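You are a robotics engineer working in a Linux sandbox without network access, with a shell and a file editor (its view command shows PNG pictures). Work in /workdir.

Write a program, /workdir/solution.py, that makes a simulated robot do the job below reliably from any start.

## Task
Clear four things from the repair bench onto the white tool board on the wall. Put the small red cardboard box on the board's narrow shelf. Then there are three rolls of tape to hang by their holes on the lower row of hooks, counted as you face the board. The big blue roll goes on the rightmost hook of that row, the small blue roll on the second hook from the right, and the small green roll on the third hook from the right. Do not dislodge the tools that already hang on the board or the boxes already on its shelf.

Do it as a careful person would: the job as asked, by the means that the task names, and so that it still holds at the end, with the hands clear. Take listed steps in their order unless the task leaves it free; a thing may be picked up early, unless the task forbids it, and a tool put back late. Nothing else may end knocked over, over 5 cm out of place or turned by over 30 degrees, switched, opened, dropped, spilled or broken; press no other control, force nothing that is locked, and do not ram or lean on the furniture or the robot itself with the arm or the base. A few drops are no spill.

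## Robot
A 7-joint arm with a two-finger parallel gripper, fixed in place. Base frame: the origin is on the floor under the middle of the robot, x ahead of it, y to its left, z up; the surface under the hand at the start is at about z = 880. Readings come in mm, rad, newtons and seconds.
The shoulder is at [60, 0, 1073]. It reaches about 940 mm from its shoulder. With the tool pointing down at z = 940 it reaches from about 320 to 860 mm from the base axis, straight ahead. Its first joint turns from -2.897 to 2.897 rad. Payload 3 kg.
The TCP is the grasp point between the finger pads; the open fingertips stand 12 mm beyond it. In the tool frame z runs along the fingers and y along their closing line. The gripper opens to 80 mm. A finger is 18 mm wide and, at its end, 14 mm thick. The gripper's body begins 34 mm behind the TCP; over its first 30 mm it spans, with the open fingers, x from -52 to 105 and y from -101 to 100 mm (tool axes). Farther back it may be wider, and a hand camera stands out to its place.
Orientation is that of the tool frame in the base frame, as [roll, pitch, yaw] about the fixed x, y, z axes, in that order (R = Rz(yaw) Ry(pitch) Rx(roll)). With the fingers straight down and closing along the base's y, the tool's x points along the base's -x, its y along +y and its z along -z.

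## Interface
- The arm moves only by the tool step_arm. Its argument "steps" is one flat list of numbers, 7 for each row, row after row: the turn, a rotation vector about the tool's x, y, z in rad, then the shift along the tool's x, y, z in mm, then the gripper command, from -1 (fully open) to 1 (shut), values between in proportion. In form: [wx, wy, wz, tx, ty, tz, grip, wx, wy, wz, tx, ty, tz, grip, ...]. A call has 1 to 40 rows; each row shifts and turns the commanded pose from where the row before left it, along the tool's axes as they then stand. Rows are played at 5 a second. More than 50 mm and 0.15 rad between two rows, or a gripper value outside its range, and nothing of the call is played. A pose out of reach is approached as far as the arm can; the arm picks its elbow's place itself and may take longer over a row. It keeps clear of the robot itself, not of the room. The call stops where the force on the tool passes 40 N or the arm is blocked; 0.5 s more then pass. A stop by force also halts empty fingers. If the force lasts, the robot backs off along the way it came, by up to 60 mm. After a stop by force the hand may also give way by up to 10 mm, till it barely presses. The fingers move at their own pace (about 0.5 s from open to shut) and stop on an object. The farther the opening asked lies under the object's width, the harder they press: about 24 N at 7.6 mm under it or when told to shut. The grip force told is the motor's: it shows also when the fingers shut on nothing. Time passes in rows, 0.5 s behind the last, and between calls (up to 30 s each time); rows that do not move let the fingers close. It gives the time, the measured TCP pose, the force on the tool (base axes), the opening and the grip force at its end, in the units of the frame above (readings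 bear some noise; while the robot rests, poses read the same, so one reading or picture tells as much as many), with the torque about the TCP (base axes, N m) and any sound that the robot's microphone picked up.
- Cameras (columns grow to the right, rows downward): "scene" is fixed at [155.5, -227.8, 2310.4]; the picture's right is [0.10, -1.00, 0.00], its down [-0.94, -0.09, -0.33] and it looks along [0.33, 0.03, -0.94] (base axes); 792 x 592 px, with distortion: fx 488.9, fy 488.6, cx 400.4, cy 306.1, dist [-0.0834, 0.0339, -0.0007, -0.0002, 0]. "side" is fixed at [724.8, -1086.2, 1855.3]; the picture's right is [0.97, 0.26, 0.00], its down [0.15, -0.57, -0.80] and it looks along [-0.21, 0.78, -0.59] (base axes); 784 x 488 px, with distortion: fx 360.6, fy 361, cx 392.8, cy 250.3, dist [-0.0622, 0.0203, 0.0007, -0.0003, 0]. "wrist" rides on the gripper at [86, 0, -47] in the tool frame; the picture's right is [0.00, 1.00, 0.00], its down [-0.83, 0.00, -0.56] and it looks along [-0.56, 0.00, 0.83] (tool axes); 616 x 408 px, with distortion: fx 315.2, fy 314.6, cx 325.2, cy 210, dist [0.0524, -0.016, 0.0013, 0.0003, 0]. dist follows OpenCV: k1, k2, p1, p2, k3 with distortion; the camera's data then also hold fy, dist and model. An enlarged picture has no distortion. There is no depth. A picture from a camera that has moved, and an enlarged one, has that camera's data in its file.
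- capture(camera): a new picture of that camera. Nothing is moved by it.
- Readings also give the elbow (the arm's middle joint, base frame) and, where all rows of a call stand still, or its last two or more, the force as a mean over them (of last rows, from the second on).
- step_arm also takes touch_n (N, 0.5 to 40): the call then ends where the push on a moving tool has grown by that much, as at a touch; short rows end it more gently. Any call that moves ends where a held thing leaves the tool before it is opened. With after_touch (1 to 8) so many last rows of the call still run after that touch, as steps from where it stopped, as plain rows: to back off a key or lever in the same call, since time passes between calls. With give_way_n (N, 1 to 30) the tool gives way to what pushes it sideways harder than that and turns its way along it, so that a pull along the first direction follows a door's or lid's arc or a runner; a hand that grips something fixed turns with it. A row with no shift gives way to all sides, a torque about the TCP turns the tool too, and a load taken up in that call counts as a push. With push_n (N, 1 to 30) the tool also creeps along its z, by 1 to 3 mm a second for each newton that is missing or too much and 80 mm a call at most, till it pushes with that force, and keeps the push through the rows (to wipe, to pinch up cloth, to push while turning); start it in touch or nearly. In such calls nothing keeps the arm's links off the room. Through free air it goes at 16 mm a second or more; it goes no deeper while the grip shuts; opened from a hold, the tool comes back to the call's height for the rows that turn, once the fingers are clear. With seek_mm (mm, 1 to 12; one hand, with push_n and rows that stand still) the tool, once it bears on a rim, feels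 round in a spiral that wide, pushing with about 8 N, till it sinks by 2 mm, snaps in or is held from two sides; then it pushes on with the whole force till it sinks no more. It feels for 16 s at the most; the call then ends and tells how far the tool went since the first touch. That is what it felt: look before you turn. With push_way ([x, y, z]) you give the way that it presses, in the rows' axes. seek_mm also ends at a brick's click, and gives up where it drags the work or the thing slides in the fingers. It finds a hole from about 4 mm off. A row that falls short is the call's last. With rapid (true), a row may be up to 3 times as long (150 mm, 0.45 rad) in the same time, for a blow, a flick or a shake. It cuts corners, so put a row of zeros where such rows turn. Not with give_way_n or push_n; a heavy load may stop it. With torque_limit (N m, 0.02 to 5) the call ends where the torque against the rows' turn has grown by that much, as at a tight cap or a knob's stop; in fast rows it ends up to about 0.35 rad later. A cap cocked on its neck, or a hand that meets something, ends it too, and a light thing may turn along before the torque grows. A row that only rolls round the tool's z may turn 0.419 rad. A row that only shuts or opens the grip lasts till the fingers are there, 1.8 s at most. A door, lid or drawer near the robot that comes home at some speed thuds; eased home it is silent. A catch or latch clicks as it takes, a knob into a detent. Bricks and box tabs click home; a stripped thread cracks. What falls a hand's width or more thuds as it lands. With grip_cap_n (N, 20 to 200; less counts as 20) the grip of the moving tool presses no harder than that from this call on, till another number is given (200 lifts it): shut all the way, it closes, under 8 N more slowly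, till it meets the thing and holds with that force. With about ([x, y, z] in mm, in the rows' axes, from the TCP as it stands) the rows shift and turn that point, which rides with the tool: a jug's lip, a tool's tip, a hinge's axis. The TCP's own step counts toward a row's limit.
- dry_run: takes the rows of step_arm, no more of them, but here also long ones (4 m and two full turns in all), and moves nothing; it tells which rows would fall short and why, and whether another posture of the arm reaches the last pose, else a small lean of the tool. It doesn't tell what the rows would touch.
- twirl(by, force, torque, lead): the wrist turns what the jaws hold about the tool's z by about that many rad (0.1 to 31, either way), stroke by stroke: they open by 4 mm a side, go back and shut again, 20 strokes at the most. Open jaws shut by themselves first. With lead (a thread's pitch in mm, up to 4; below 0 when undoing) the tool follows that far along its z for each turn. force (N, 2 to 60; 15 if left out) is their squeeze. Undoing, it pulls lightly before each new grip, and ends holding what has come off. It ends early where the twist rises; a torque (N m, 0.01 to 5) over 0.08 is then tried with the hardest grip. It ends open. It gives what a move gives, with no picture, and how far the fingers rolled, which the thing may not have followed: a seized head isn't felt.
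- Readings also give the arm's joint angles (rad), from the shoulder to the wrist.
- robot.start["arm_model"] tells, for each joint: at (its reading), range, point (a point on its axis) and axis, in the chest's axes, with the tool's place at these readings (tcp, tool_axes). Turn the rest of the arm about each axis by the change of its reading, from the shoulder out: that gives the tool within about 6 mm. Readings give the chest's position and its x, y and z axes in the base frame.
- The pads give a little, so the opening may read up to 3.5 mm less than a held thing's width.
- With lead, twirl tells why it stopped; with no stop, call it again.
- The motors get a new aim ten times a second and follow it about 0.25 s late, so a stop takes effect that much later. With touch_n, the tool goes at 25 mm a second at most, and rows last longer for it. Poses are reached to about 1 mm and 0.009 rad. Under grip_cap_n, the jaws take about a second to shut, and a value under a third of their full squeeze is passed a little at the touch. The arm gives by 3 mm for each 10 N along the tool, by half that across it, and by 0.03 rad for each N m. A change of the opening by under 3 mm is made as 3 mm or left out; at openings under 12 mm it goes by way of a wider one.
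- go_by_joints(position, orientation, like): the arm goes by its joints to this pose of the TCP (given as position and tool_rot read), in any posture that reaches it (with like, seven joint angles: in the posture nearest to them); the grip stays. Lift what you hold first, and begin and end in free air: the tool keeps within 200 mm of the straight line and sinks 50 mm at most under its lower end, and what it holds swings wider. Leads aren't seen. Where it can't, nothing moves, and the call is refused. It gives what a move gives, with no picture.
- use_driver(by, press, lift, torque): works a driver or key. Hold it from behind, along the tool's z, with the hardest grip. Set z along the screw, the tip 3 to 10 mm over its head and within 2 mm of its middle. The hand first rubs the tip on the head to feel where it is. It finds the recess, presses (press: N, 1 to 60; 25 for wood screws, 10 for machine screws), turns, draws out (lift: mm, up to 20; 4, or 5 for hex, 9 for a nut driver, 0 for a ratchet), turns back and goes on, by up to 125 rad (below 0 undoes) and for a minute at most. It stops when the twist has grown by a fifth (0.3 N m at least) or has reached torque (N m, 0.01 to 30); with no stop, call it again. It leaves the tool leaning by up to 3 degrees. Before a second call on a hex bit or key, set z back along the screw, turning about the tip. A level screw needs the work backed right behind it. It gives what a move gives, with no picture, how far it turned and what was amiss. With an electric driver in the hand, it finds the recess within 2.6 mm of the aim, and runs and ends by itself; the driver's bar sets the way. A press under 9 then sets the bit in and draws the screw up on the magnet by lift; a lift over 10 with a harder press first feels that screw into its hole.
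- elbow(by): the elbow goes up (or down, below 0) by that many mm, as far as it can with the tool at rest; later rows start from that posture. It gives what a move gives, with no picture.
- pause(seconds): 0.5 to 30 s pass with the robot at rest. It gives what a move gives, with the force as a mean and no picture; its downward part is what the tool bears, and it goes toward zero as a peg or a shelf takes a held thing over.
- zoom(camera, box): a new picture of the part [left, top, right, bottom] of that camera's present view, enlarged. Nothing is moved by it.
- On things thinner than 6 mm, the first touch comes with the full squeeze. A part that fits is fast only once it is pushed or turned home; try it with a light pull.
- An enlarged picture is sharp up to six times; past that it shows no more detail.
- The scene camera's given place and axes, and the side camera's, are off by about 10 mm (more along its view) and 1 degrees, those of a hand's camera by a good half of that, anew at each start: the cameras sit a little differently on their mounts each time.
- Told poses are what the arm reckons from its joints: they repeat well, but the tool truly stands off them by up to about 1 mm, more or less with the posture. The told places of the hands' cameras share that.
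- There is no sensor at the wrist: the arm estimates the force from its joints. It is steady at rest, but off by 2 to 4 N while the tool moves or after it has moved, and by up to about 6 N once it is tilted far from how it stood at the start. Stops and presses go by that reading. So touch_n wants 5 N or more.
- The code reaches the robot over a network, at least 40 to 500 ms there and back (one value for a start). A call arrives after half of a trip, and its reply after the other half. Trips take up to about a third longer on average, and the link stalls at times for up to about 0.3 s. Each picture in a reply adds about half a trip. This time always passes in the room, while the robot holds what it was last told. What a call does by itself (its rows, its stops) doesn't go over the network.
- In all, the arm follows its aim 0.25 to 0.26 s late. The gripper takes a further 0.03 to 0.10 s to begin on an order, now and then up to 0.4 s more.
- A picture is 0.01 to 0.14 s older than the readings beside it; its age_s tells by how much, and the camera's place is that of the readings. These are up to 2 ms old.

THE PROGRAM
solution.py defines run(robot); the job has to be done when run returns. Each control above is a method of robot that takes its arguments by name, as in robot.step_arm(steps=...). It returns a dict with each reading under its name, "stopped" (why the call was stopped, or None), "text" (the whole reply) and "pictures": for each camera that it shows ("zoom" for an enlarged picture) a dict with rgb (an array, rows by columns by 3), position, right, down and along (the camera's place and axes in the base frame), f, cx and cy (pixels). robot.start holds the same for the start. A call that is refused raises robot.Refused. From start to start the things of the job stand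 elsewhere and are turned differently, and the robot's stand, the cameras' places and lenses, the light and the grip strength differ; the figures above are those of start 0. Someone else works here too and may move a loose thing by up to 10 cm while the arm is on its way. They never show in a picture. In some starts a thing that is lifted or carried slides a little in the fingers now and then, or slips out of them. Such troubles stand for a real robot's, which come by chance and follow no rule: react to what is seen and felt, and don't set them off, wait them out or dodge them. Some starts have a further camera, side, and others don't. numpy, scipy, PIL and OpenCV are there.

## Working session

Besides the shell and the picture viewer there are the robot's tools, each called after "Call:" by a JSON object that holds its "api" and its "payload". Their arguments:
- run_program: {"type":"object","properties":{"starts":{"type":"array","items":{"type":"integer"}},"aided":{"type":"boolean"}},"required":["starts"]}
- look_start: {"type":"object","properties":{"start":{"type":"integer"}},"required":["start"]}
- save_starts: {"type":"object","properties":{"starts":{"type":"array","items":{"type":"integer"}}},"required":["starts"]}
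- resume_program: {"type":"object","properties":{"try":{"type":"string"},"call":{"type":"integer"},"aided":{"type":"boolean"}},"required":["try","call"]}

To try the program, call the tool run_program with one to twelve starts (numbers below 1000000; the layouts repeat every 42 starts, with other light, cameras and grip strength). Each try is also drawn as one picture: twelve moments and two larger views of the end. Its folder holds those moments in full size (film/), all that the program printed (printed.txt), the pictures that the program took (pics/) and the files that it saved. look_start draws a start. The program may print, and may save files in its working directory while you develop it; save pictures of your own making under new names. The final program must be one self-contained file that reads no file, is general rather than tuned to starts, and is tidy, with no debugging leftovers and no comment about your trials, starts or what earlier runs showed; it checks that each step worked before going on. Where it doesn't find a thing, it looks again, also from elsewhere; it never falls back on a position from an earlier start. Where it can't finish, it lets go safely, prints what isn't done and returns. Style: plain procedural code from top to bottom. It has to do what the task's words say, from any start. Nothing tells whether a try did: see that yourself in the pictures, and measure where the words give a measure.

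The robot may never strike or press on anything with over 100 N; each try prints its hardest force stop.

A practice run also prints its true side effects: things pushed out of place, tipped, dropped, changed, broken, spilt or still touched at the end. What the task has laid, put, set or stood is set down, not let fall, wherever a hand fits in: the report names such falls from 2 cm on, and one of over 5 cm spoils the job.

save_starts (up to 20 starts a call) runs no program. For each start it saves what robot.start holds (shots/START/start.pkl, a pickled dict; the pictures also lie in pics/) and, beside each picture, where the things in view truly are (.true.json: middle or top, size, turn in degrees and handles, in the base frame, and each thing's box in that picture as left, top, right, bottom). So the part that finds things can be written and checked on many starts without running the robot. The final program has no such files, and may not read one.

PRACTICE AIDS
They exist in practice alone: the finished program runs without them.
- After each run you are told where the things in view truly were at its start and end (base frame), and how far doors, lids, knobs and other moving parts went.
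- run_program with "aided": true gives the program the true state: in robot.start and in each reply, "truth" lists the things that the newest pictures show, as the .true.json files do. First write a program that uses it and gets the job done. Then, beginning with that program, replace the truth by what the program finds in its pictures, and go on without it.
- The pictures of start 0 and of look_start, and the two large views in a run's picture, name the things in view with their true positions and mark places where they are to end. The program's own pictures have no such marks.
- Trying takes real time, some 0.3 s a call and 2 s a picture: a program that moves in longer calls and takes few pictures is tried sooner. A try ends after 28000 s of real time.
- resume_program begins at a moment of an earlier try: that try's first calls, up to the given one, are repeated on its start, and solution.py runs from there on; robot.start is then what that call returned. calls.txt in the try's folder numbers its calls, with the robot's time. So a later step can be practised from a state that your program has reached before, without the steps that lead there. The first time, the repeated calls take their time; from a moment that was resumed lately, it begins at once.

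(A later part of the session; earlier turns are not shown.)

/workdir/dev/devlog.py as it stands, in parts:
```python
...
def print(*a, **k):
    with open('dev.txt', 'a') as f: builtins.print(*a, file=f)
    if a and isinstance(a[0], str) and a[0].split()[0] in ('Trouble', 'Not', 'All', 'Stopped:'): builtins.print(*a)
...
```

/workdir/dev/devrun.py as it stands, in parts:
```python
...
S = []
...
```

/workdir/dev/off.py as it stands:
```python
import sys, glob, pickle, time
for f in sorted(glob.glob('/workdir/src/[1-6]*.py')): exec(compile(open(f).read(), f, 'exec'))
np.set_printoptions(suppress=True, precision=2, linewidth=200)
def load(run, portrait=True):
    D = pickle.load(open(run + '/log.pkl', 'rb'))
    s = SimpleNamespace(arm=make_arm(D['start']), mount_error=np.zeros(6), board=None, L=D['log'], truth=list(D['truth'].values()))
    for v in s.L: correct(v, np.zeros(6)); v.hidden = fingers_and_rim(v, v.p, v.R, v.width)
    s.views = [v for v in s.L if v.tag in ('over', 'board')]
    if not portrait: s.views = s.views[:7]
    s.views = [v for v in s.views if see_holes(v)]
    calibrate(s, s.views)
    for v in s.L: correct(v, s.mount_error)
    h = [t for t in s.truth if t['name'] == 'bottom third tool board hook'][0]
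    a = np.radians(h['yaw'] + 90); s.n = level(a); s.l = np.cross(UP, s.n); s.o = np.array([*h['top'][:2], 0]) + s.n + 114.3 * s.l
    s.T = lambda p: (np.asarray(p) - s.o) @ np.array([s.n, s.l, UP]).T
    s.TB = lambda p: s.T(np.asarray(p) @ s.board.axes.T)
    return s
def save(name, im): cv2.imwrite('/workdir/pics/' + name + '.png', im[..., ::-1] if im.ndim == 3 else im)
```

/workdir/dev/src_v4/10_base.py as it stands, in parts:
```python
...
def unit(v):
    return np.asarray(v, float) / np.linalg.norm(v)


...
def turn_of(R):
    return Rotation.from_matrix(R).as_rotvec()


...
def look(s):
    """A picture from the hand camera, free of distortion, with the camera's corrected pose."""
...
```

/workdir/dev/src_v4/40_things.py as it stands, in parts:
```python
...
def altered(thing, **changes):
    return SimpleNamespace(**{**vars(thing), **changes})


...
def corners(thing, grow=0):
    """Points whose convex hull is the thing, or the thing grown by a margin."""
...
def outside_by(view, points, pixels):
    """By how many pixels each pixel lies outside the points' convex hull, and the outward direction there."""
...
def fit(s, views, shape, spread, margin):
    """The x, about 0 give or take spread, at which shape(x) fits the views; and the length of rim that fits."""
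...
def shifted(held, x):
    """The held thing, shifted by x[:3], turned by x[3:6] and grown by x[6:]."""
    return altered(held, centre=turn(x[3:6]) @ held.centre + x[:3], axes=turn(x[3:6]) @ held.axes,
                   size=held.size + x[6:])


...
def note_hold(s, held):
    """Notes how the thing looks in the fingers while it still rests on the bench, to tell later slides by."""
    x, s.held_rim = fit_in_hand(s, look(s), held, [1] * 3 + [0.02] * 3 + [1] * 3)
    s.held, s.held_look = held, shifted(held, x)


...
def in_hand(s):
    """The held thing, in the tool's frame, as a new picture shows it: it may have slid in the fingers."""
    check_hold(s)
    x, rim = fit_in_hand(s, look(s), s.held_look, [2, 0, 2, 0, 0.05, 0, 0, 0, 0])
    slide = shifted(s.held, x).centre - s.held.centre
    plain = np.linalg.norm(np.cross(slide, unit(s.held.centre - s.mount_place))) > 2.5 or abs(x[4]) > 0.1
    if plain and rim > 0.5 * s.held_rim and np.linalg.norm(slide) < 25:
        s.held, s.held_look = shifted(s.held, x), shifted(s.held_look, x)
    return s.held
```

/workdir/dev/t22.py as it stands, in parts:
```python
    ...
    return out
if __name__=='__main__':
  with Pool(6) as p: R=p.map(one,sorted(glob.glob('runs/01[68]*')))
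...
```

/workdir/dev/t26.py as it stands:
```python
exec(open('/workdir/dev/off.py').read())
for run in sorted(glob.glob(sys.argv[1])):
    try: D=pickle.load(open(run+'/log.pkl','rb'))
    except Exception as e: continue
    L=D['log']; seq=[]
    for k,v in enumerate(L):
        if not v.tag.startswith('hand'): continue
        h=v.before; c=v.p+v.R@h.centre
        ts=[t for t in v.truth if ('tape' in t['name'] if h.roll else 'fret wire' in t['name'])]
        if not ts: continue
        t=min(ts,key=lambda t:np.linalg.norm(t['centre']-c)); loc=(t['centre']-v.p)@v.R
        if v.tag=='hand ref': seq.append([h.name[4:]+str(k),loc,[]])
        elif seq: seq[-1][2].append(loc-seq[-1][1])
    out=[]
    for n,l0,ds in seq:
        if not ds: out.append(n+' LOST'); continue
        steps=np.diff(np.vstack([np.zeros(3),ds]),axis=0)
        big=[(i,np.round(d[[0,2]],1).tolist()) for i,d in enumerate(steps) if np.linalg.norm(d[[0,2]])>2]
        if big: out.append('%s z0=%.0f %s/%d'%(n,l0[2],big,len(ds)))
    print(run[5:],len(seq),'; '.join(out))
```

View /workdir/pics/m1.png

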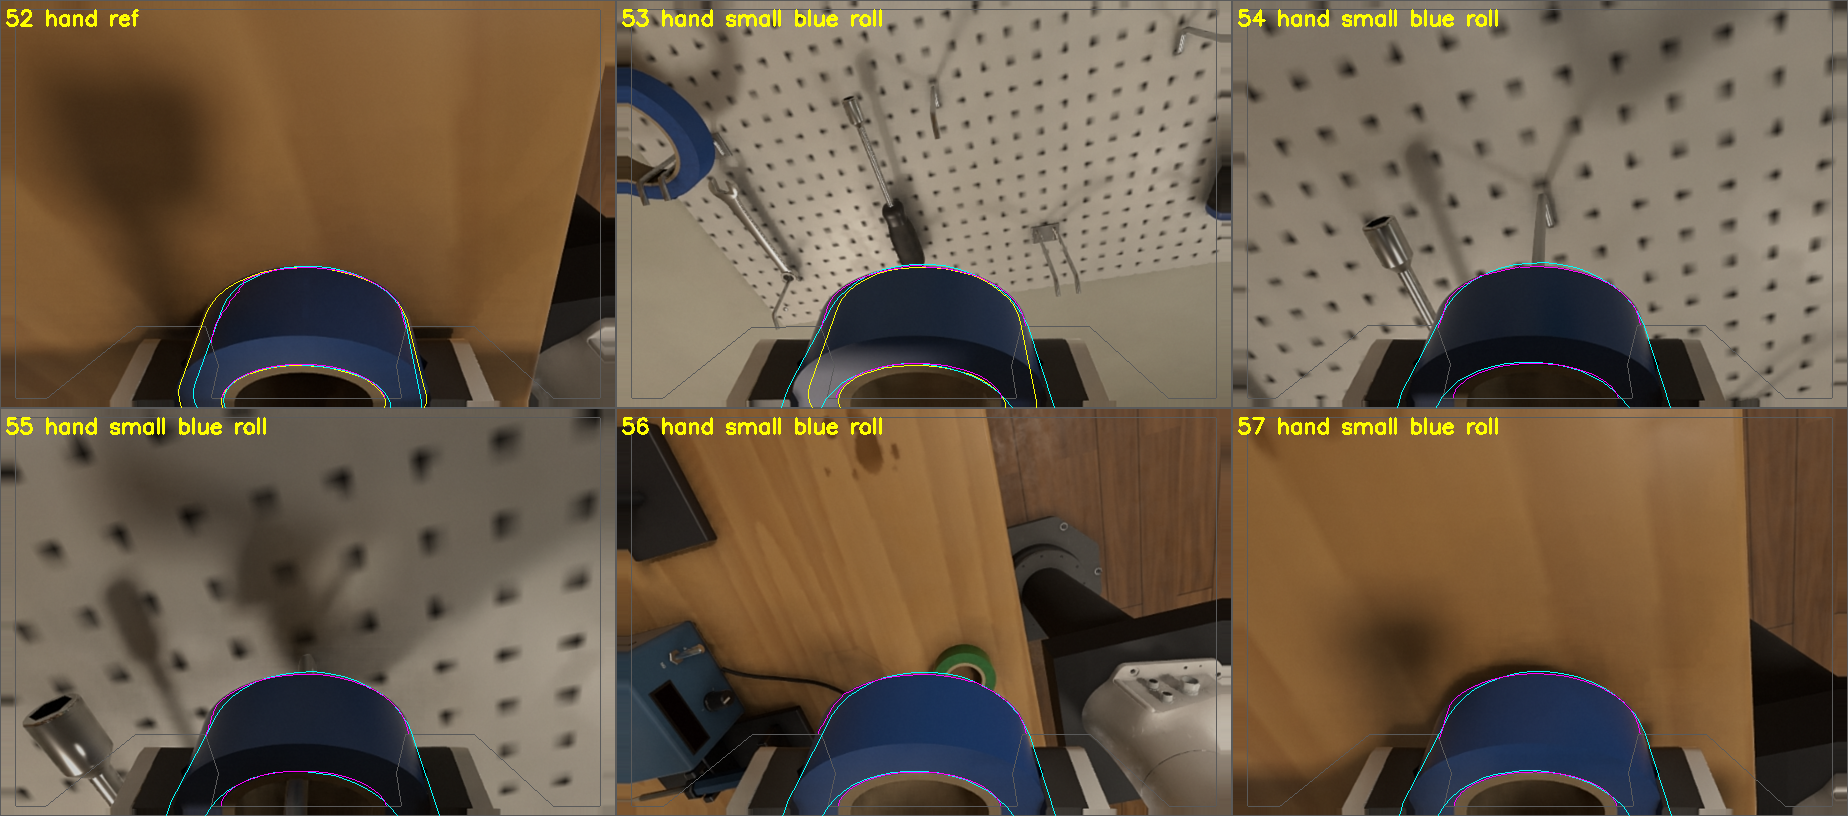

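View /workdir/pics/m0.png

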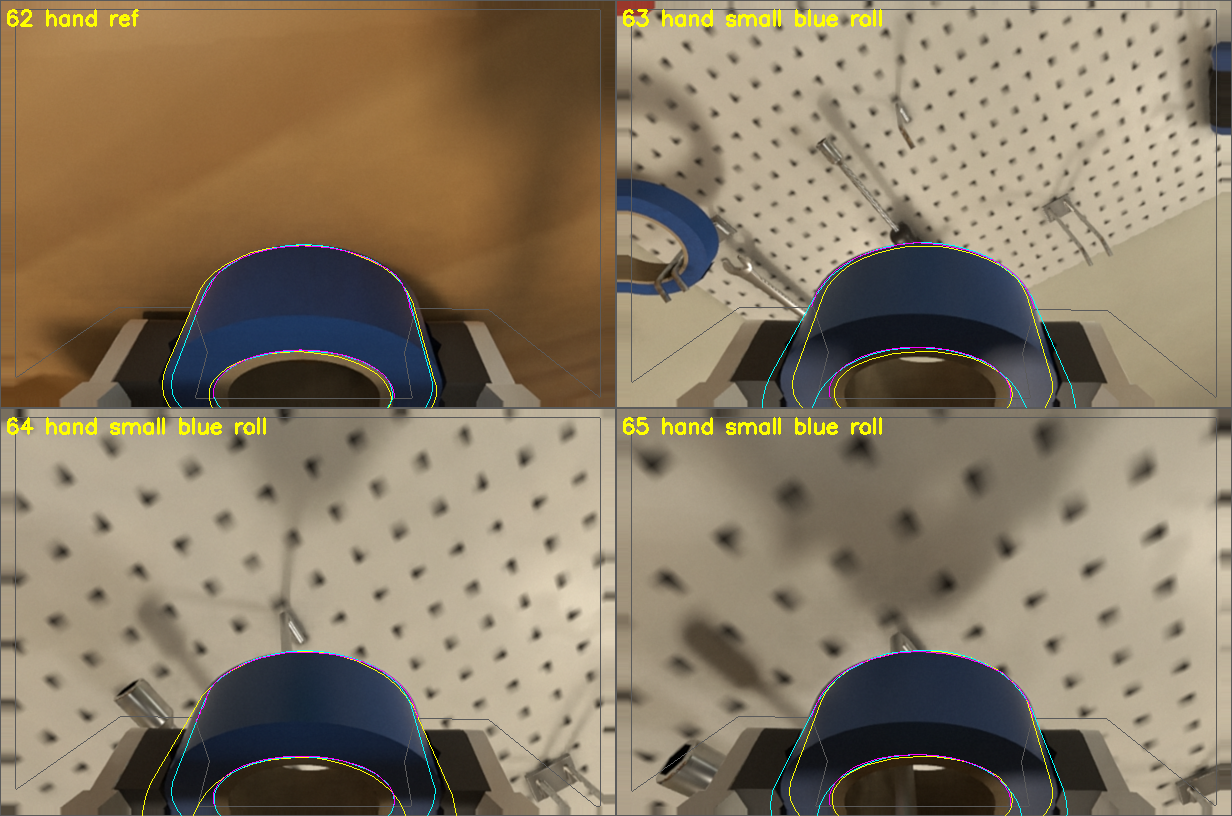

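```bash
cd /workdir; python dev/t26.py 'runs/0[12][6789012]_*' 2>&1 | tail -70; python - <<'E'
exec(open('/workdir/dev/off.py').read())
D=pickle.load(open('runs/022_start137/log.pkl','rb')); v=D['log'][72]
print(v.truth)
E
```

```text
010_start0 0 
010_start7 0 
011_start0 0 
011_start57 0 
011_start60 0 
011_start7 0 
012_start0 0 
012_start57 0 
012_start60 0 
012_start7 0 
016_start1 0 
016_start11 7 
016_start13 4 
016_start17 5 small blue roll45 z0=8 [(0, [-0.5, 9.2])]/3
016_start18 4 small blue roll44 z0=6 [(0, [2.7, 8.0]), (2, [3.9, -0.8])]/3
016_start3 4 
016_start7 5 small green roll62 z0=7 [(0, [-1.6, 9.0])]/2; small green roll72 z0=34 [(0, [13.2, 1.9])]/4
016_start9 4 small blue roll44 z0=8 [(0, [1.0, 3.9])]/3; small green roll56 z0=9 [(0, [-6.4, 8.7])]/3
017_start1 0 
017_start11 0 
017_start44 0 
017_start47 0 
017_start48 0 
017_start50 0 
017_start52 0 
017_start54 0 
017_start58 0 
017_start61 0 
017_start85 0 
017_start95 0 
018_start1 4 
018_start11 7 small green roll94 LOST
018_start49 5 
018_start52 6 red box20 LOST; red box29 z0=17 [(0, [-2.5, 8.0])]/3; small blue roll53 LOST; small blue roll62 z0=5 [(0, [-1.9, 2.7])]/3
018_start54 4 
018_start61 5 red box21 z0=23 [(0, [-2.0, 0.8])]/3; small blue roll53 z0=8 [(0, [1.2, 4.0])]/3; small green roll65 LOST
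019_start42 4 red box20 z0=23 [(0, [0.2, 3.3])]/1; small green roll117 z0=7 [(1, [-3.7, 0.1])]/3
019_start45 4 red box29 z0=21 [(2, [-0.1, 2.5])]/3; big blue roll41 z0=7 [(0, [-0.2, 3.2])]/3; small blue roll53 z0=6 [(0, [-1.2, 2.0])]/3
019_start46 5 red box21 z0=21 [(0, [-0.6, 3.7])]/3; small blue roll45 LOST; small blue roll54 z0=7 [(0, [0.0, 8.0])]/3
019_start53 6 red box21 LOST; red box30 LOST; small blue roll122 z0=7 [(0, [3.6, 6.2]), (1, [2.8, -0.9])]/3; small green roll149 z0=35 [(0, [0.6, 5.1]), (2, [2.6, -0.6])]/4
019_start56 7 red box21 z0=22 [(0, [-0.4, 5.1])]/3; small blue roll53 z0=8 [(0, [0.6, 5.3])]/3; small green roll70 LOST; small green roll84 LOST; small green roll108 z0=33 [(0, [-1.6, 5.4])]/4
019_start59 5 red box21 z0=22 [(0, [0.4, 2.4])]/3; small blue roll45 z0=6 [(0, [0.1, 4.2])]/3; small green roll72 LOST
019_start91 5 red box21 z0=22 [(0, [-2.0, 7.3])]/3; small blue roll45 z0=8 [(0, [8.0, 11.7])]/3
019_start95 5 
020_start42 4 small blue roll52 z0=4 [(0, [1.2, 7.5])]/3; small green roll64 z0=6 [(0, [-3.4, 3.3]), (2, [-5.5, -0.5])]/3
020_start45 5 small green roll65 LOST; small green roll74 z0=11 [(0, [2.5, 0.8])]/3
020_start52 5 small blue roll44 LOST; small green roll65 z0=4 [(0, [-0.4, 2.0])]/3
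020_start53 6 small blue roll45 z0=4 [(0, [-0.1, 3.9])]/3; small green roll62 LOST; small green roll97 z0=34 [(1, [3.5, 1.1])]/4
020_start59 5 small blue roll45 z0=5 [(0, [0.2, 3.8])]/3; small green roll62 z0=6 [(0, [0.3, 2.4])]/2
020_start91 10 big blue roll33 LOST; big blue roll42 LOST; small blue roll63 z0=6 [(0, [8.3, 8.4])]/3; small green roll98 LOST; small green roll120 LOST; small green roll134 z0=5 [(0, [2.2, 6.5])]/2; small green roll158 z0=34 [(0, [0.4, 3.2])]/4
021_start100 4 small blue roll44 z0=5 [(0, [-2.1, 0.5]), (1, [2.0, -0.5])]/3
021_start102 4 big blue roll32 z0=3 [(0, [0.8, 6.5])]/3
021_start86 4 
021_start89 5 small blue roll44 LOST; small green roll65 z0=6 [(0, [-2.0, 0.7])]/3
021_start90 5 red box21 LOST; small blue roll54 z0=6 [(0, [0.2, 5.6])]/3; small green roll66 z0=6 [(0, [-1.6, 1.2])]/3
021_start93 4 
021_start97 4 
021_start99 4 
022_start128 5 
022_start132 4 
022_start133 5 small blue roll45 z0=7 [(0, [1.0, 2.9])]/3; small green roll72 z0=33 [(0, [3.4, 1.8])]/4
022_start134 6 big blue roll32 LOST; small blue roll53 LOST; small green roll74 z0=6 [(0, [-1.6, 1.8])]/3
022_start137 6 small blue roll45 LOST; small blue roll54 z0=4 [(0, [0.5, 3.6])]/3; small green roll71 z0=6 [(0, [-3.7, 14.0])]/2
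022_start140 5 
022_start143 5 
022_start145 4 red box21 z0=22 [(0, [-2.2, 1.8])]/3; big blue roll33 z0=3 [(0, [0.4, 2.5])]/3; small blue roll45 z0=4 [(0, [-1.7, 6.7])]/3
[{'name': 'fret wire box', 'centre': [579.0, 646.0, 1328.0], 'size': [90.0, 40.0, 40.0], 'yaw': -45.0, 'tilt': 0, 'foot_top_z': [1308.0, 1348.0]}, {'name': 'tool board shelf', 'top': [457.0, 783.0, 1308.0], 'size': [532.0, 90.0], 'yaw': -45.0}, {'name': 'insulating tape', 'centre': [504.0, -102.0, 1095.0], 'size': [62.0, 62.0, 19.0], 'yaw': 133.0, 'tilt': 0, 'foot_top_z': [1086.0, 1105.0]}, {'name': 'bottom second tool board hook', 'top': [376.0, 863.0, 1503.0], 'size': [6.0, 38.0], 'yaw': -45.0}, {'name': 'insulating tape', 'centre': [533.0, 697.0, 1486.0], 'size': [62.0, 62.0, 19.0], 'yaw': 134.0, 'tilt': 87, 'foot_top_z': [1444.0, 1529.0]}, {'name': 'bottom third tool board hook', 'top': [537.0, 701.0, 1503.0], 'size': [6.0, 38.0], 'yaw': -45.0}, {'name': 'masking tape', 'centre': [704.0, 510.0, 1468.0], 'size': [112.0, 112.0, 25.0], 'yaw': 136.0, 'tilt': 87, 'foot_top_z': [1400.0, 1535.0]}, {'name': 'bottom right tool board hook', 'top': [712.0, 517.0, 1503.0], 'size': [6.0, 42.0], 'yaw': -45.0}, {'name': 'valve type dial', 'centre': [728.0, -170.0, 969.0], 'handles': [[728.0, -170.0, 971.0]], 'moves': 'turns', 'axis': [0.0, 0.0, -1.0], 'pivot': [728.0, -170.0, 960.0], 'now': -50.0, 'shut_open': [-50.0, 50.0]}, {'name': 'solvent dish', 'centre': [628.0, -192.0, 889.0], 'size': [70.0, 68.0, 18.0], 'yaw': -45.0, 'tilt': 0, 'foot_top_z': [880.0, 898.0]}, {'name': 'valve tester', 'centre': [778.0, -141.0, 927.0], 'size': [284.0, 204.0, 94.0], 'yaw': -45.0, 'tilt': 0, 'foot_top_z': [880.0, 974.0]}, {'name': 'pentode valve', 'centre': [740.0, 75.0, 912.0], 'size': [22.0, 21.0, 52.0], 'yaw': -45.0, 'tilt':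 0, 'foot_top_z': [886.0, 938.0]}, {'name': 'valve test button', 'centre': [799.0, -240.0, 963.0], 'handles': [[799.0, -240.0, 966.0]], 'moves': 'slides', 'axis': [0.0, 0.0, -1.0], 'now': -0.0, 'shut_open': [0.0, 3.0]}, {'name': 'clamped jack plug', 'centre': [613.0, 164.0, 921.0], 'size': [105.0, 70.0, 82.0], 'yaw': -45.0, 'tilt': 0, 'foot_top_z': [880.0, 962.0]}, {'name': 'flux brush', 'centre': [732.0, -301.0, 896.0], 'size': [50.0, 24.0, 32.0], 'yaw': 135.0, 'tilt': 0, 'foot_top_z': [880.0, 912.0]}, {'name': 'triode valve', 'centre': [771.0, 106.0, 912.0], 'size': [22.0, 21.0, 52.0], 'yaw': -45.0, 'tilt': 0, 'foot_top_z': [886.0, 938.0]}]
```

```bash
cd /workdir; cat > dev/t31.py <<'E'
exec(open('/workdir/dev/off.py').read())
seqs=[]
for run in sorted(glob.glob('runs/016_*')+glob.glob('runs/01[89]_*')+glob.glob('runs/02*')):
    try: D=pickle.load(open(run+'/log.pkl','rb'))
    except Exception as e: continue
    L=D['log']; S=D['s']; s=dict(board=S['board'],mount_place=S['mount_place'])
    cur=None
    for k,v in enumerate(L):
        if not v.tag.startswith('hand'): continue
        h=v.before; c=v.p+v.R@h.centre
        ts=[t for t in v.truth if ('tape' in t['name'] if h.roll else 'fret wire' in t['name'])]
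        t=min(ts,key=lambda t:np.linalg.norm(t['centre']-c)) if ts else None
        if t and np.linalg.norm(t['centre']-c)>40: t=None
        w=SimpleNamespace(rgb=v.rgb,K=v.K,eye=v.eye,axes=v.axes,hidden=v.hidden,p=v.p,R=v.R,width=v.width,t=t,k=k,run=run[5:])
        if v.tag=='hand ref':
            cur=dict(run=run[5:],s=s,held=v.before,ref=w,views=[]); seqs.append(cur)
        elif cur is not None and t: cur['views'].append(w)
seqs=[q for q in seqs if q['views']]
print(len(seqs),sum(len(q['views']) for q in seqs))
pickle.dump(seqs,open('dev/hands.pkl','wb'))
E
python dev/t31.py; ls -la dev/hands.pkl
cat > dev/t32.py <<'E'
exec(open('/workdir/dev/off.py').read())
seqs=pickle.load(open('dev/hands.pkl','rb'))
def kind(h):
    if not h.roll: return 'box'
    if 'big' in h.name: return 'big'
    return ('pinch' if h.grip_width<30 else 'small')
def replay(q):
    global look
    s=SimpleNamespace(**q['s']); out=[]
    def use(w):
        global look
        s.p,s.R,s.width=w.p,w.R,w.width; look=lambda s:w
    use(q['ref']); note_hold(s,q['held'])
    for w in q['views']:
        use(w); s.held.grip_width=w.width; h=in_hand(s)
        e=h.centre-(w.t['centre']-w.p)@w.R
        ax=w.R@h.axes[:,2]; tilt=np.degrees(np.arccos(abs(ax[2]))); tt=w.t['tilt']; tt=min(tt,180-tt)
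        true_slide=(w.t['centre']-w.p)@w.R-q['held'].centre
        a0=w.R@q['held'].axes[:,2]
        out.append((kind(h),q['run'],w.k,e,tilt-tt,true_slide,np.degrees(np.arccos(abs(a0[2])))-tt,np.degrees(turn_of(h.axes@q['held'].axes.T))[1]))
    return out
def evaluate(kinds=('box','big','small','pinch'),thr=3.5,show=True):
    res=[r for q in seqs if kind(q['held']) in kinds for r in replay(q)]
    for k in kinds:
        rs=[r for r in res if r[0]==k]; E=np.array([r[3][[0,2]] for r in rs]); n=np.linalg.norm(E,axis=1); T=np.abs([r[4] for r in rs])
        print(k,len(rs),'rms',np.sqrt((E**2).mean(0)).round(2),'p95 %.1f max %.1f'%(np.percentile(n,95),n.max()),'>4:',(n>4).sum(),'tilt p95 %.1f max %.1f'%(np.percentile(T,95),T.max()))
        if show:
            for r in rs:
                if np.linalg.norm(r[3][[0,2]])>thr or abs(r[4])>7: print('    ',r[1],r[2],'err',r[3][[0,2]].round(1),'tilt err %.0f'%r[4],'| true slide',r[5][[0,2]].round(1),'true dtilt %.0f'%r[6],'fit rot %.0f'%r[7])
    return res
if __name__=='__main__' and len(sys.argv)>1:
    res=evaluate()
    print('true slides with tilt')
    for r in res:
        if abs(r[6])>4: print(r[0],r[1],r[2],r[5][[0,2]].round(1),'true dtilt %.0f'%r[6],'fit rot %.0f'%r[7], 'err',r[3][[0,2]].round(1))
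E
time python dev/t32.py go
```

```text
192 579
-rw-r--r-- 1 agent agent 775771712 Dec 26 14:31 dev/hands.pkl
box 124 rms [0.68 1.54] p95 3.6 max 4.3 >4: 3 tilt p95 10.1 max 10.1
     016_start13 22 err [-0.4  0.2] tilt err -10 | true slide [ 0.4 -0.2] true dtilt -10 fit rot 0
     016_start13 23 err [-0.9  0. ] tilt err -10 | true slide [ 0.9 -0. ] true dtilt -10 fit rot 0
     016_start13 24 err [-0.4 -0.6] tilt err -10 | true slide [0.4 0.6] true dtilt -10 fit rot 0
     016_start9 21 err [ 0.6 -3.9] tilt err 0 | true slide [-0.6  3.9] true dtilt 0 fit rot 0
     016_start9 22 err [ 0.5 -3.6] tilt err -0 | true slide [-0.5  3.6] true dtilt -0 fit rot 0
     016_start9 23 err [ 0.2 -3.6] tilt err 0 | true slide [-0.2  3.6] true dtilt 0 fit rot 0
     018_start52 30 err [-1.3  3.9] tilt err 0 | true slide [-2.4  5.5] true dtilt -1 fit rot -11
     018_start52 31 err [-1.7  3.7] tilt err -0 | true slide [-2.   5.8] true dtilt 1 fit rot -11
     018_start52 32 err [-1.6  3.5] tilt err 0 | true slide [-2.1  5.9] true dtilt 1 fit rot -11
     019_start45 32 err [ 0.4 -4.3] tilt err 0 | true slide [-0.4  4.3] true dtilt 0 fit rot 0
     019_start46 22 err [-1.   1.5] tilt err -10 | true slide [0.  3.5] true dtilt -10 fit rot -0
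     019_start46 23 err [-1.4  0.9] tilt err -10 | true slide [0.4 4.2] true dtilt -10 fit rot -0
     019_start46 24 err [-1.6  1.5] tilt err -10 | true slide [0.6 3.5] true dtilt -10 fit rot -0
     021_start97 22 err [-0.3 -0.1] tilt err -10 | true slide [0.3 0.1] true dtilt -10 fit rot 0
     021_start97 23 err [-0.9  0. ] tilt err -10 | true slide [ 0.9 -0. ] true dtilt -10 fit rot 0
     021_start97 24 err [-1.3  0.2] tilt err -10 | true slide [ 1.3 -0.2] true dtilt -10 fit rot 0
     021_start99 22 err [-0.2  1.2] tilt err -10 | true slide [ 0.2 -1.2] true dtilt -10 fit rot 0
     021_start99 23 err [-0.5  0.2] tilt err -10 | true slide [ 0.5 -0.2] true dtilt -10 fit rot 0
     021_start99 24 err [0.1 0.2] tilt err -10 | true slide [-0.1 -0.2] true dtilt -10 fit rot 0
big 146 rms [0.61 1.26] p95 3.0 max 4.0 >4: 1 tilt p95 1.9 max 3.4
     016_start18 34 err [-0.3  3.8] tilt err 0 | true slide [-0.1 -0.3] true dtilt -0 fit rot 2
     016_start18 35 err [0.2 4. ] tilt err 2 | true slide [-0.6 -0.5] true dtilt -0 fit rot 2
small 248 rms [1.81 2.05] p95 4.2 max 13.5 >4: 13 tilt p95 1.7 max 12.9
     016_start18 47 err [-4.7  3. ] tilt err 1 | true slide [5.6 4.8] true dtilt 1 fit rot 0
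     019_start42 119 err [ 4.5 -1.6] tilt err 1 | true slide [-4.5  1.6] true dtilt 1 fit rot 0
     019_start42 120 err [ 4.3 -1.5] tilt err -0 | true slide [-4.3  1.5] true dtilt -0 fit rot 0
     019_start91 64 err [ 0.8 -3.6] tilt err -1 | true slide [-0.8  3.6] true dtilt -1 fit rot 0
     020_start42 65 err [ 3.6 -3.5] tilt err 1 | true slide [-3.6  3.5] true dtilt 1 fit rot 0
     020_start42 66 err [ 4.5 -3.6] tilt err 1 | true slide [-4.5  3.6] true dtilt 1 fit rot 0
     020_start91 135 err [ 0.8 -4.5] tilt err 3 | true slide [2.2 6.9] true dtilt -5 fit rot -8
     022_start128 53 err [  8.  -10.9] tilt err -12 | true slide [0.5 0.7] true dtilt -0 fit rot -13
     022_start128 54 err [  8.9 -10. ] tilt err 12 | true slide [-0.4 -0.2] true dtilt 0 fit rot -13
     022_start128 55 err [  8.2 -10.8] tilt err 12 | true slide [0.4 0.6] true dtilt -0 fit rot -13
     022_start128 56 err [  8.8 -10.2] tilt err -13 | true slide [-0.3  0. ] true dtilt -0 fit rot -13
     022_start128 57 err [  8.3 -10.3] tilt err -13 | true slide [0.2 0.1] true dtilt -0 fit rot -13
     022_start133 47 err [ 2.1 -2.9] tilt err -0 | true slide [0.3 5.1] true dtilt -1 fit rot -1
     022_start134 63 err [ 8.  -9.8] tilt err -12 | true slide [-0.9  0.1] true dtilt -0 fit rot -14
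     022_start134 65 err [ 5.9 -6.9] tilt err -8 | true slide [-0.6  0.1] true dtilt 1 fit rot -10
pinch 61 rms [2.   1.95] p95 4.6 max 8.1 >4: 7 tilt p95 1.4 max 1.8
     016_start17 73 err [-2.6  2.5] tilt err 1 | true slide [0.5 0.1] true dtilt 1 fit rot -44
     016_start17 74 err [-2.4  2.8] tilt err 1 | true slide [ 0.3 -0.2] true dtilt 1 fit rot -44
     016_start17 75 err [-2.6  3.5] tilt err 1 | true slide [ 0.9 -0. ] true dtilt 1 fit rot -4
     016_start17 76 err [-3.7  2.9] tilt err 1 | true slide [1.1 0.1] true dtilt 1 fit rot -35
     016_start7 73 err [-1.7  3.2] tilt err 0 | true slide [13.   2.6] true dtilt 0 fit rot -27
     018_start11 82 err [-1.6  4.3] tilt err 0 | true slide [-1.2 -0.4] true dtilt 0 fit rot -26
     018_start11 83 err [-1.1  3.7] tilt err 1 | true slide [-1.7  0.2] true dtilt 1 fit rot -26
     019_start53 152 err [-3.9  0.6] tilt err 1 | true slide [2.1 4.4] true dtilt 1 fit rot -6
     019_start53 153 err [-4.1  0.9] tilt err 1 | true slide [2.2 4.2] true dtilt 1 fit rot -6
     019_start95 75 err [0.8 3.6] tilt err 1 | true slide [-2.8 -0.8] true dtilt 1 fit rot -5
     020_start53 98 err [-3.8 -2.4] tilt err 0 | true slide [1.  0.1] true dtilt 0 fit rot -5
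     020_start53 99 err [-7.2 -3.5] tilt err 0 | true slide [4.4 1.2] true dtilt 0 fit rot -5
     020_start91 159 err [-6.4  3.2] tilt err -1 | true slide [0.4 2.7] true dtilt -1 fit rot -10
true slides with tilt
box 016_start13 22 [ 0.4 -0.2] true dtilt -10 fit rot 0 err [-0.4  0.2]
box 016_start13 23 [ 0.9 -0. ] true dtilt -10 fit rot 0 err [-0.9  0. ]
box 016_start13 24 [0.4 0.6] true dtilt -10 fit rot 0 err [-0.4 -0.6]
box 019_start46 22 [0.  3.5] true dtilt -10 fit rot -0 err [-1.   1.5]
box 019_start46 23 [0.4 4.2] true dtilt -10 fit rot -0 err [-1.4  0.9]
box 019_start46 24 [0.6 3.5] true dtilt -10 fit rot -0 err [-1.6  1.5]
small 020_start91 135 [2.2 6.9] true dtilt -5 fit rot -8 err [ 0.8 -4.5]
small 020_start91 136 [2.1 6.9] true dtilt -4 fit rot -1 err [-0.2 -0.2]
box 021_start97 22 [0.3 0.1] true dtilt -10 fit rot 0 err [-0.3 -0.1]
box 021_start97 23 [ 0.9 -0. ] true dtilt -10 fit rot 0 err [-0.9  0. ]
box 021_start97 24 [ 1.3 -0.2] true dtilt -10 fit rot 0 err [-1.3  0.2]
box 021_start99 22 [ 0.2 -1.2] true dtilt -10 fit rot 0 err [-0.2  1.2]
box 021_start99 23 [ 0.5 -0.2] true dtilt -10 fit rot 0 err [-0.5  0.2]
box 021_start99 24 [-0.1 -0.2] true dtilt -10 fit rot 0 err [0.1 0.2]
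real	1m6.402s
user	1m3.365s
sys	0m3.189s
```

```bash
cd /workdir; cat > dev/t33.py <<'E'
import sys
arg=sys.argv[1:]; sys.argv=sys.argv[:1]
exec(open('/workdir/dev/t32.py').read())
P=dict(flank=1.1,tilt=0.05,sx=2,sz=2,thr=2.5,rad=0)
def fit_in_hand(s, view, held, spread):
    def shape(x):
        moved = shifted(held, x)
        return altered(moved, centre=s.p + s.R @ moved.centre, axes=s.R @ moved.axes)
    return fit(s, [view], shape, np.array(spread), 10)
_ce=colour_edges
def colour_edges(s,view,thing,margin):
    o,c,sc=_ce(s,view,thing,margin)
    if thing.roll and len(o):
        n=outside_by(view,corners(thing),o)[1]; o=o[np.abs(n[:,0])<P['flank']]
    return o,c,sc
def in_hand(s):
    x, rim = fit_in_hand(s, look(s), s.held_look, [P['sx'], 0, P['sz'], 0, P['tilt'], 0, P['rad'], 0, 0])
    x[6:]=0
    slide = shifted(s.held, x).centre - s.held.centre
    plain = np.linalg.norm(np.cross(slide, unit(s.held.centre - s.mount_place))) > P['thr'] or abs(x[4]) > 0.1
    if plain and rim > 0.5 * s.held_rim and np.linalg.norm(slide) < 25:
        s.held, s.held_look = shifted(s.held, x), shifted(s.held_look, x)
    return s.held
for v in eval(arg[0]):
    P.update(dict(flank=1.1,tilt=0.05,sx=2,sz=2,thr=2.5,rad=0)); P.update(v); print(v); evaluate(eval(arg[1]),show=len(arg)>2)
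E
(python dev/t33.py "[dict(tilt=0),dict(tilt=0.01),dict(flank=0.5),dict(flank=0.5,tilt=0.01),dict(flank=0.5,tilt=0)]" "('small',)" > /tmp/a.txt &
python dev/t33.py "[dict(flank=0.7,tilt=0.01),dict(flank=0.35,tilt=0.01),dict(flank=0.5,tilt=0.02),dict(flank=0.5,tilt=0.01,thr=1.5),dict(flank=0.5,tilt=0.01,thr=0)]" "('small',)" > /tmp/b.txt; wait); cat /tmp/a.txt /tmp/b.txt
```

```text
{'tilt': 0}
small 248 rms [1.31 1.34] p95 3.8 max 5.8 >4: 10 tilt p95 1.0 max 4.9
{'tilt': 0.01}
small 248 rms [1.36 1.41] p95 3.3 max 12.6 >4: 8 tilt p95 1.0 max 11.7
{'flank': 0.5}
small 248 rms [1.22 1.28] p95 3.2 max 8.2 >4: 7 tilt p95 0.8 max 8.5
{'flank': 0.5, 'tilt': 0.01}
small 248 rms [1.21 1.28] p95 3.2 max 8.3 >4: 7 tilt p95 0.8 max 8.6
{'flank': 0.5, 'tilt': 0}
small 248 rms [1.28 1.19] p95 3.4 max 5.8 >4: 8 tilt p95 1.0 max 4.9
{'flank': 0.7, 'tilt': 0.01}
small 248 rms [1.25 1.35] p95 3.2 max 11.4 >4: 7 tilt p95 0.9 max 11.5
{'flank': 0.35, 'tilt': 0.01}
small 248 rms [1.2  1.24] p95 3.0 max 7.3 >4: 7 tilt p95 0.8 max 6.8
{'flank': 0.5, 'tilt': 0.02}
small 248 rms [1.22 1.28] p95 3.2 max 8.2 >4: 7 tilt p95 0.8 max 8.5
{'flank': 0.5, 'tilt': 0.01, 'thr': 1.5}
small 248 rms [1.22 1.25] p95 3.1 max 8.3 >4: 7 tilt p95 0.9 max 8.6
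{'flank': 0.5, 'tilt': 0.01, 'thr': 0}
small 248 rms [1.16 1.34] p95 2.8 max 8.3 >4: 5 tilt p95 1.6 max 8.6
```

```bash
cd /workdir; (python dev/t33.py "[dict(tilt=0,thr=0),dict(tilt=0,thr=0,flank=0.5),dict(tilt=0,thr=1.5,flank=0.5),dict(tilt=0,thr=0,flank=0.35), dict(tilt=0,thr=0,flank=0.5,sx=0.5,sz=0.5),dict(tilt=0,thr=0,flank=0.5,sx=0.2,sz=0.3)]" "('small',)" > /tmp/a.txt &
python dev/t33.py "[dict(tilt=0),dict(tilt=0,flank=0.5),dict(tilt=0,thr=0,flank=0.5),dict(tilt=0,thr=0)]" "('big','pinch')" > /tmp/b.txt; wait); cat /tmp/a.txt /tmp/b.txt
```

```text
{'tilt': 0, 'thr': 0}
small 248 rms [1.25 1.32] p95 3.4 max 4.6 >4: 2 tilt p95 1.0 max 4.9
{'tilt': 0, 'thr': 0, 'flank': 0.5}
small 248 rms [1.12 1.17] p95 2.8 max 4.6 >4: 2 tilt p95 1.0 max 4.9
{'tilt': 0, 'thr': 1.5, 'flank': 0.5}
small 248 rms [1.25 1.17] p95 3.3 max 5.8 >4: 8 tilt p95 1.0 max 4.9
{'tilt': 0, 'thr': 0, 'flank': 0.35}
small 248 rms [1.13 1.16] p95 2.7 max 4.4 >4: 2 tilt p95 1.0 max 4.9
{'tilt': 0, 'thr': 0, 'flank': 0.5, 'sx': 0.5, 'sz': 0.5}
small 248 rms [1.11 1.16] p95 2.8 max 4.4 >4: 2 tilt p95 1.0 max 4.9
{'tilt': 0, 'thr': 0, 'flank': 0.5, 'sx': 0.2, 'sz': 0.3}
small 248 rms [1.11 1.16] p95 2.8 max 4.4 >4: 2 tilt p95 1.0 max 4.9
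{'tilt': 0}
big 146 rms [0.62 0.78] p95 1.7 max 2.6 >4: 0 tilt p95 0.8 max 1.0
pinch 61 rms [1.68 1.65] p95 5.4 max 6.7 >4: 7 tilt p95 1.4 max 1.8
{'tilt': 0, 'flank': 0.5}
big 146 rms [0.62 0.78] p95 1.7 max 2.6 >4: 0 tilt p95 0.8 max 1.0
pinch 61 rms [2.2  1.63] p95 5.6 max 9.6 >4: 9 tilt p95 1.4 max 1.8
{'tilt': 0, 'thr': 0, 'flank': 0.5}
big 146 rms [0.64 0.94] p95 2.0 max 2.6 >4: 0 tilt p95 0.8 max 1.0
pinch 61 rms [2.45 1.32] p95 3.7 max 12.8 >4: 3 tilt p95 1.4 max 1.8
{'tilt': 0, 'thr': 0}
big 146 rms [0.64 0.93] p95 2.0 max 2.5 >4: 0 tilt p95 0.8 max 1.0
pinch 61 rms [2.36 2.15] p95 6.7 max 10.9 >4: 11 tilt p95 1.4 max 1.8
```

```bash
cd /workdir; python - <<'E'
exec(open('/workdir/dev/ed.py').read())
import inspect as I
print(open('/workdir/dev/ed.py').read())
E
python - <<'E'
f='/workdir/src/40_things.py'; t=open(f).read()
a="""    x, rim = fit_in_hand(s, look(s), s.held_look, [2, 0, 2, 0, 0.05, 0, 0, 0, 0])
"""
b="""    swing = 0 if s.held.roll else 0.05    # only the box has the length to swing between the pads
    x, rim = fit_in_hand(s, look(s), s.held_look, [2, 0, 2, 0, swing, 0, 0, 0, 0])
"""
assert t.count(a)==1; open(f,'w').write(t.replace(a,b))
E
./build.sh; python dev/t32.py go | grep -v '^ ' | head -5; awk 'length>120{print FILENAME": "FNR": "length}' src/*.py; python -m pyflakes --version 2>/dev/null
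```

```text
def sub(f,a,b,n=1):
    f='/workdir/'+f; t=open(f).read(); assert t.count(a)>=1,(f,a); assert n==0 or t.count(a)==n,(f,a,t.count(a)); open(f,'w').write(t.replace(a,b))
def between(f,a,b,new):
    f='/workdir/'+f; t=open(f).read(); i=t.index(a); j=t.index(b,i+1) if b else len(t); open(f,'w').write(t[:i]+new+t[j:])

1416 solution.py
box 124 rms [0.68 1.54] p95 3.6 max 4.3 >4: 3 tilt p95 10.1 max 10.1
big 146 rms [0.62 0.78] p95 1.7 max 2.6 >4: 0 tilt p95 0.8 max 1.0
small 248 rms [1.31 1.34] p95 3.8 max 5.8 >4: 10 tilt p95 1.0 max 4.9
pinch 61 rms [1.68 1.65] p95 5.4 max 6.7 >4: 7 tilt p95 1.4 max 1.8
true slides with tilt
src/22_hooks.py: 38: 121
src/22_hooks.py: 55: 131
```

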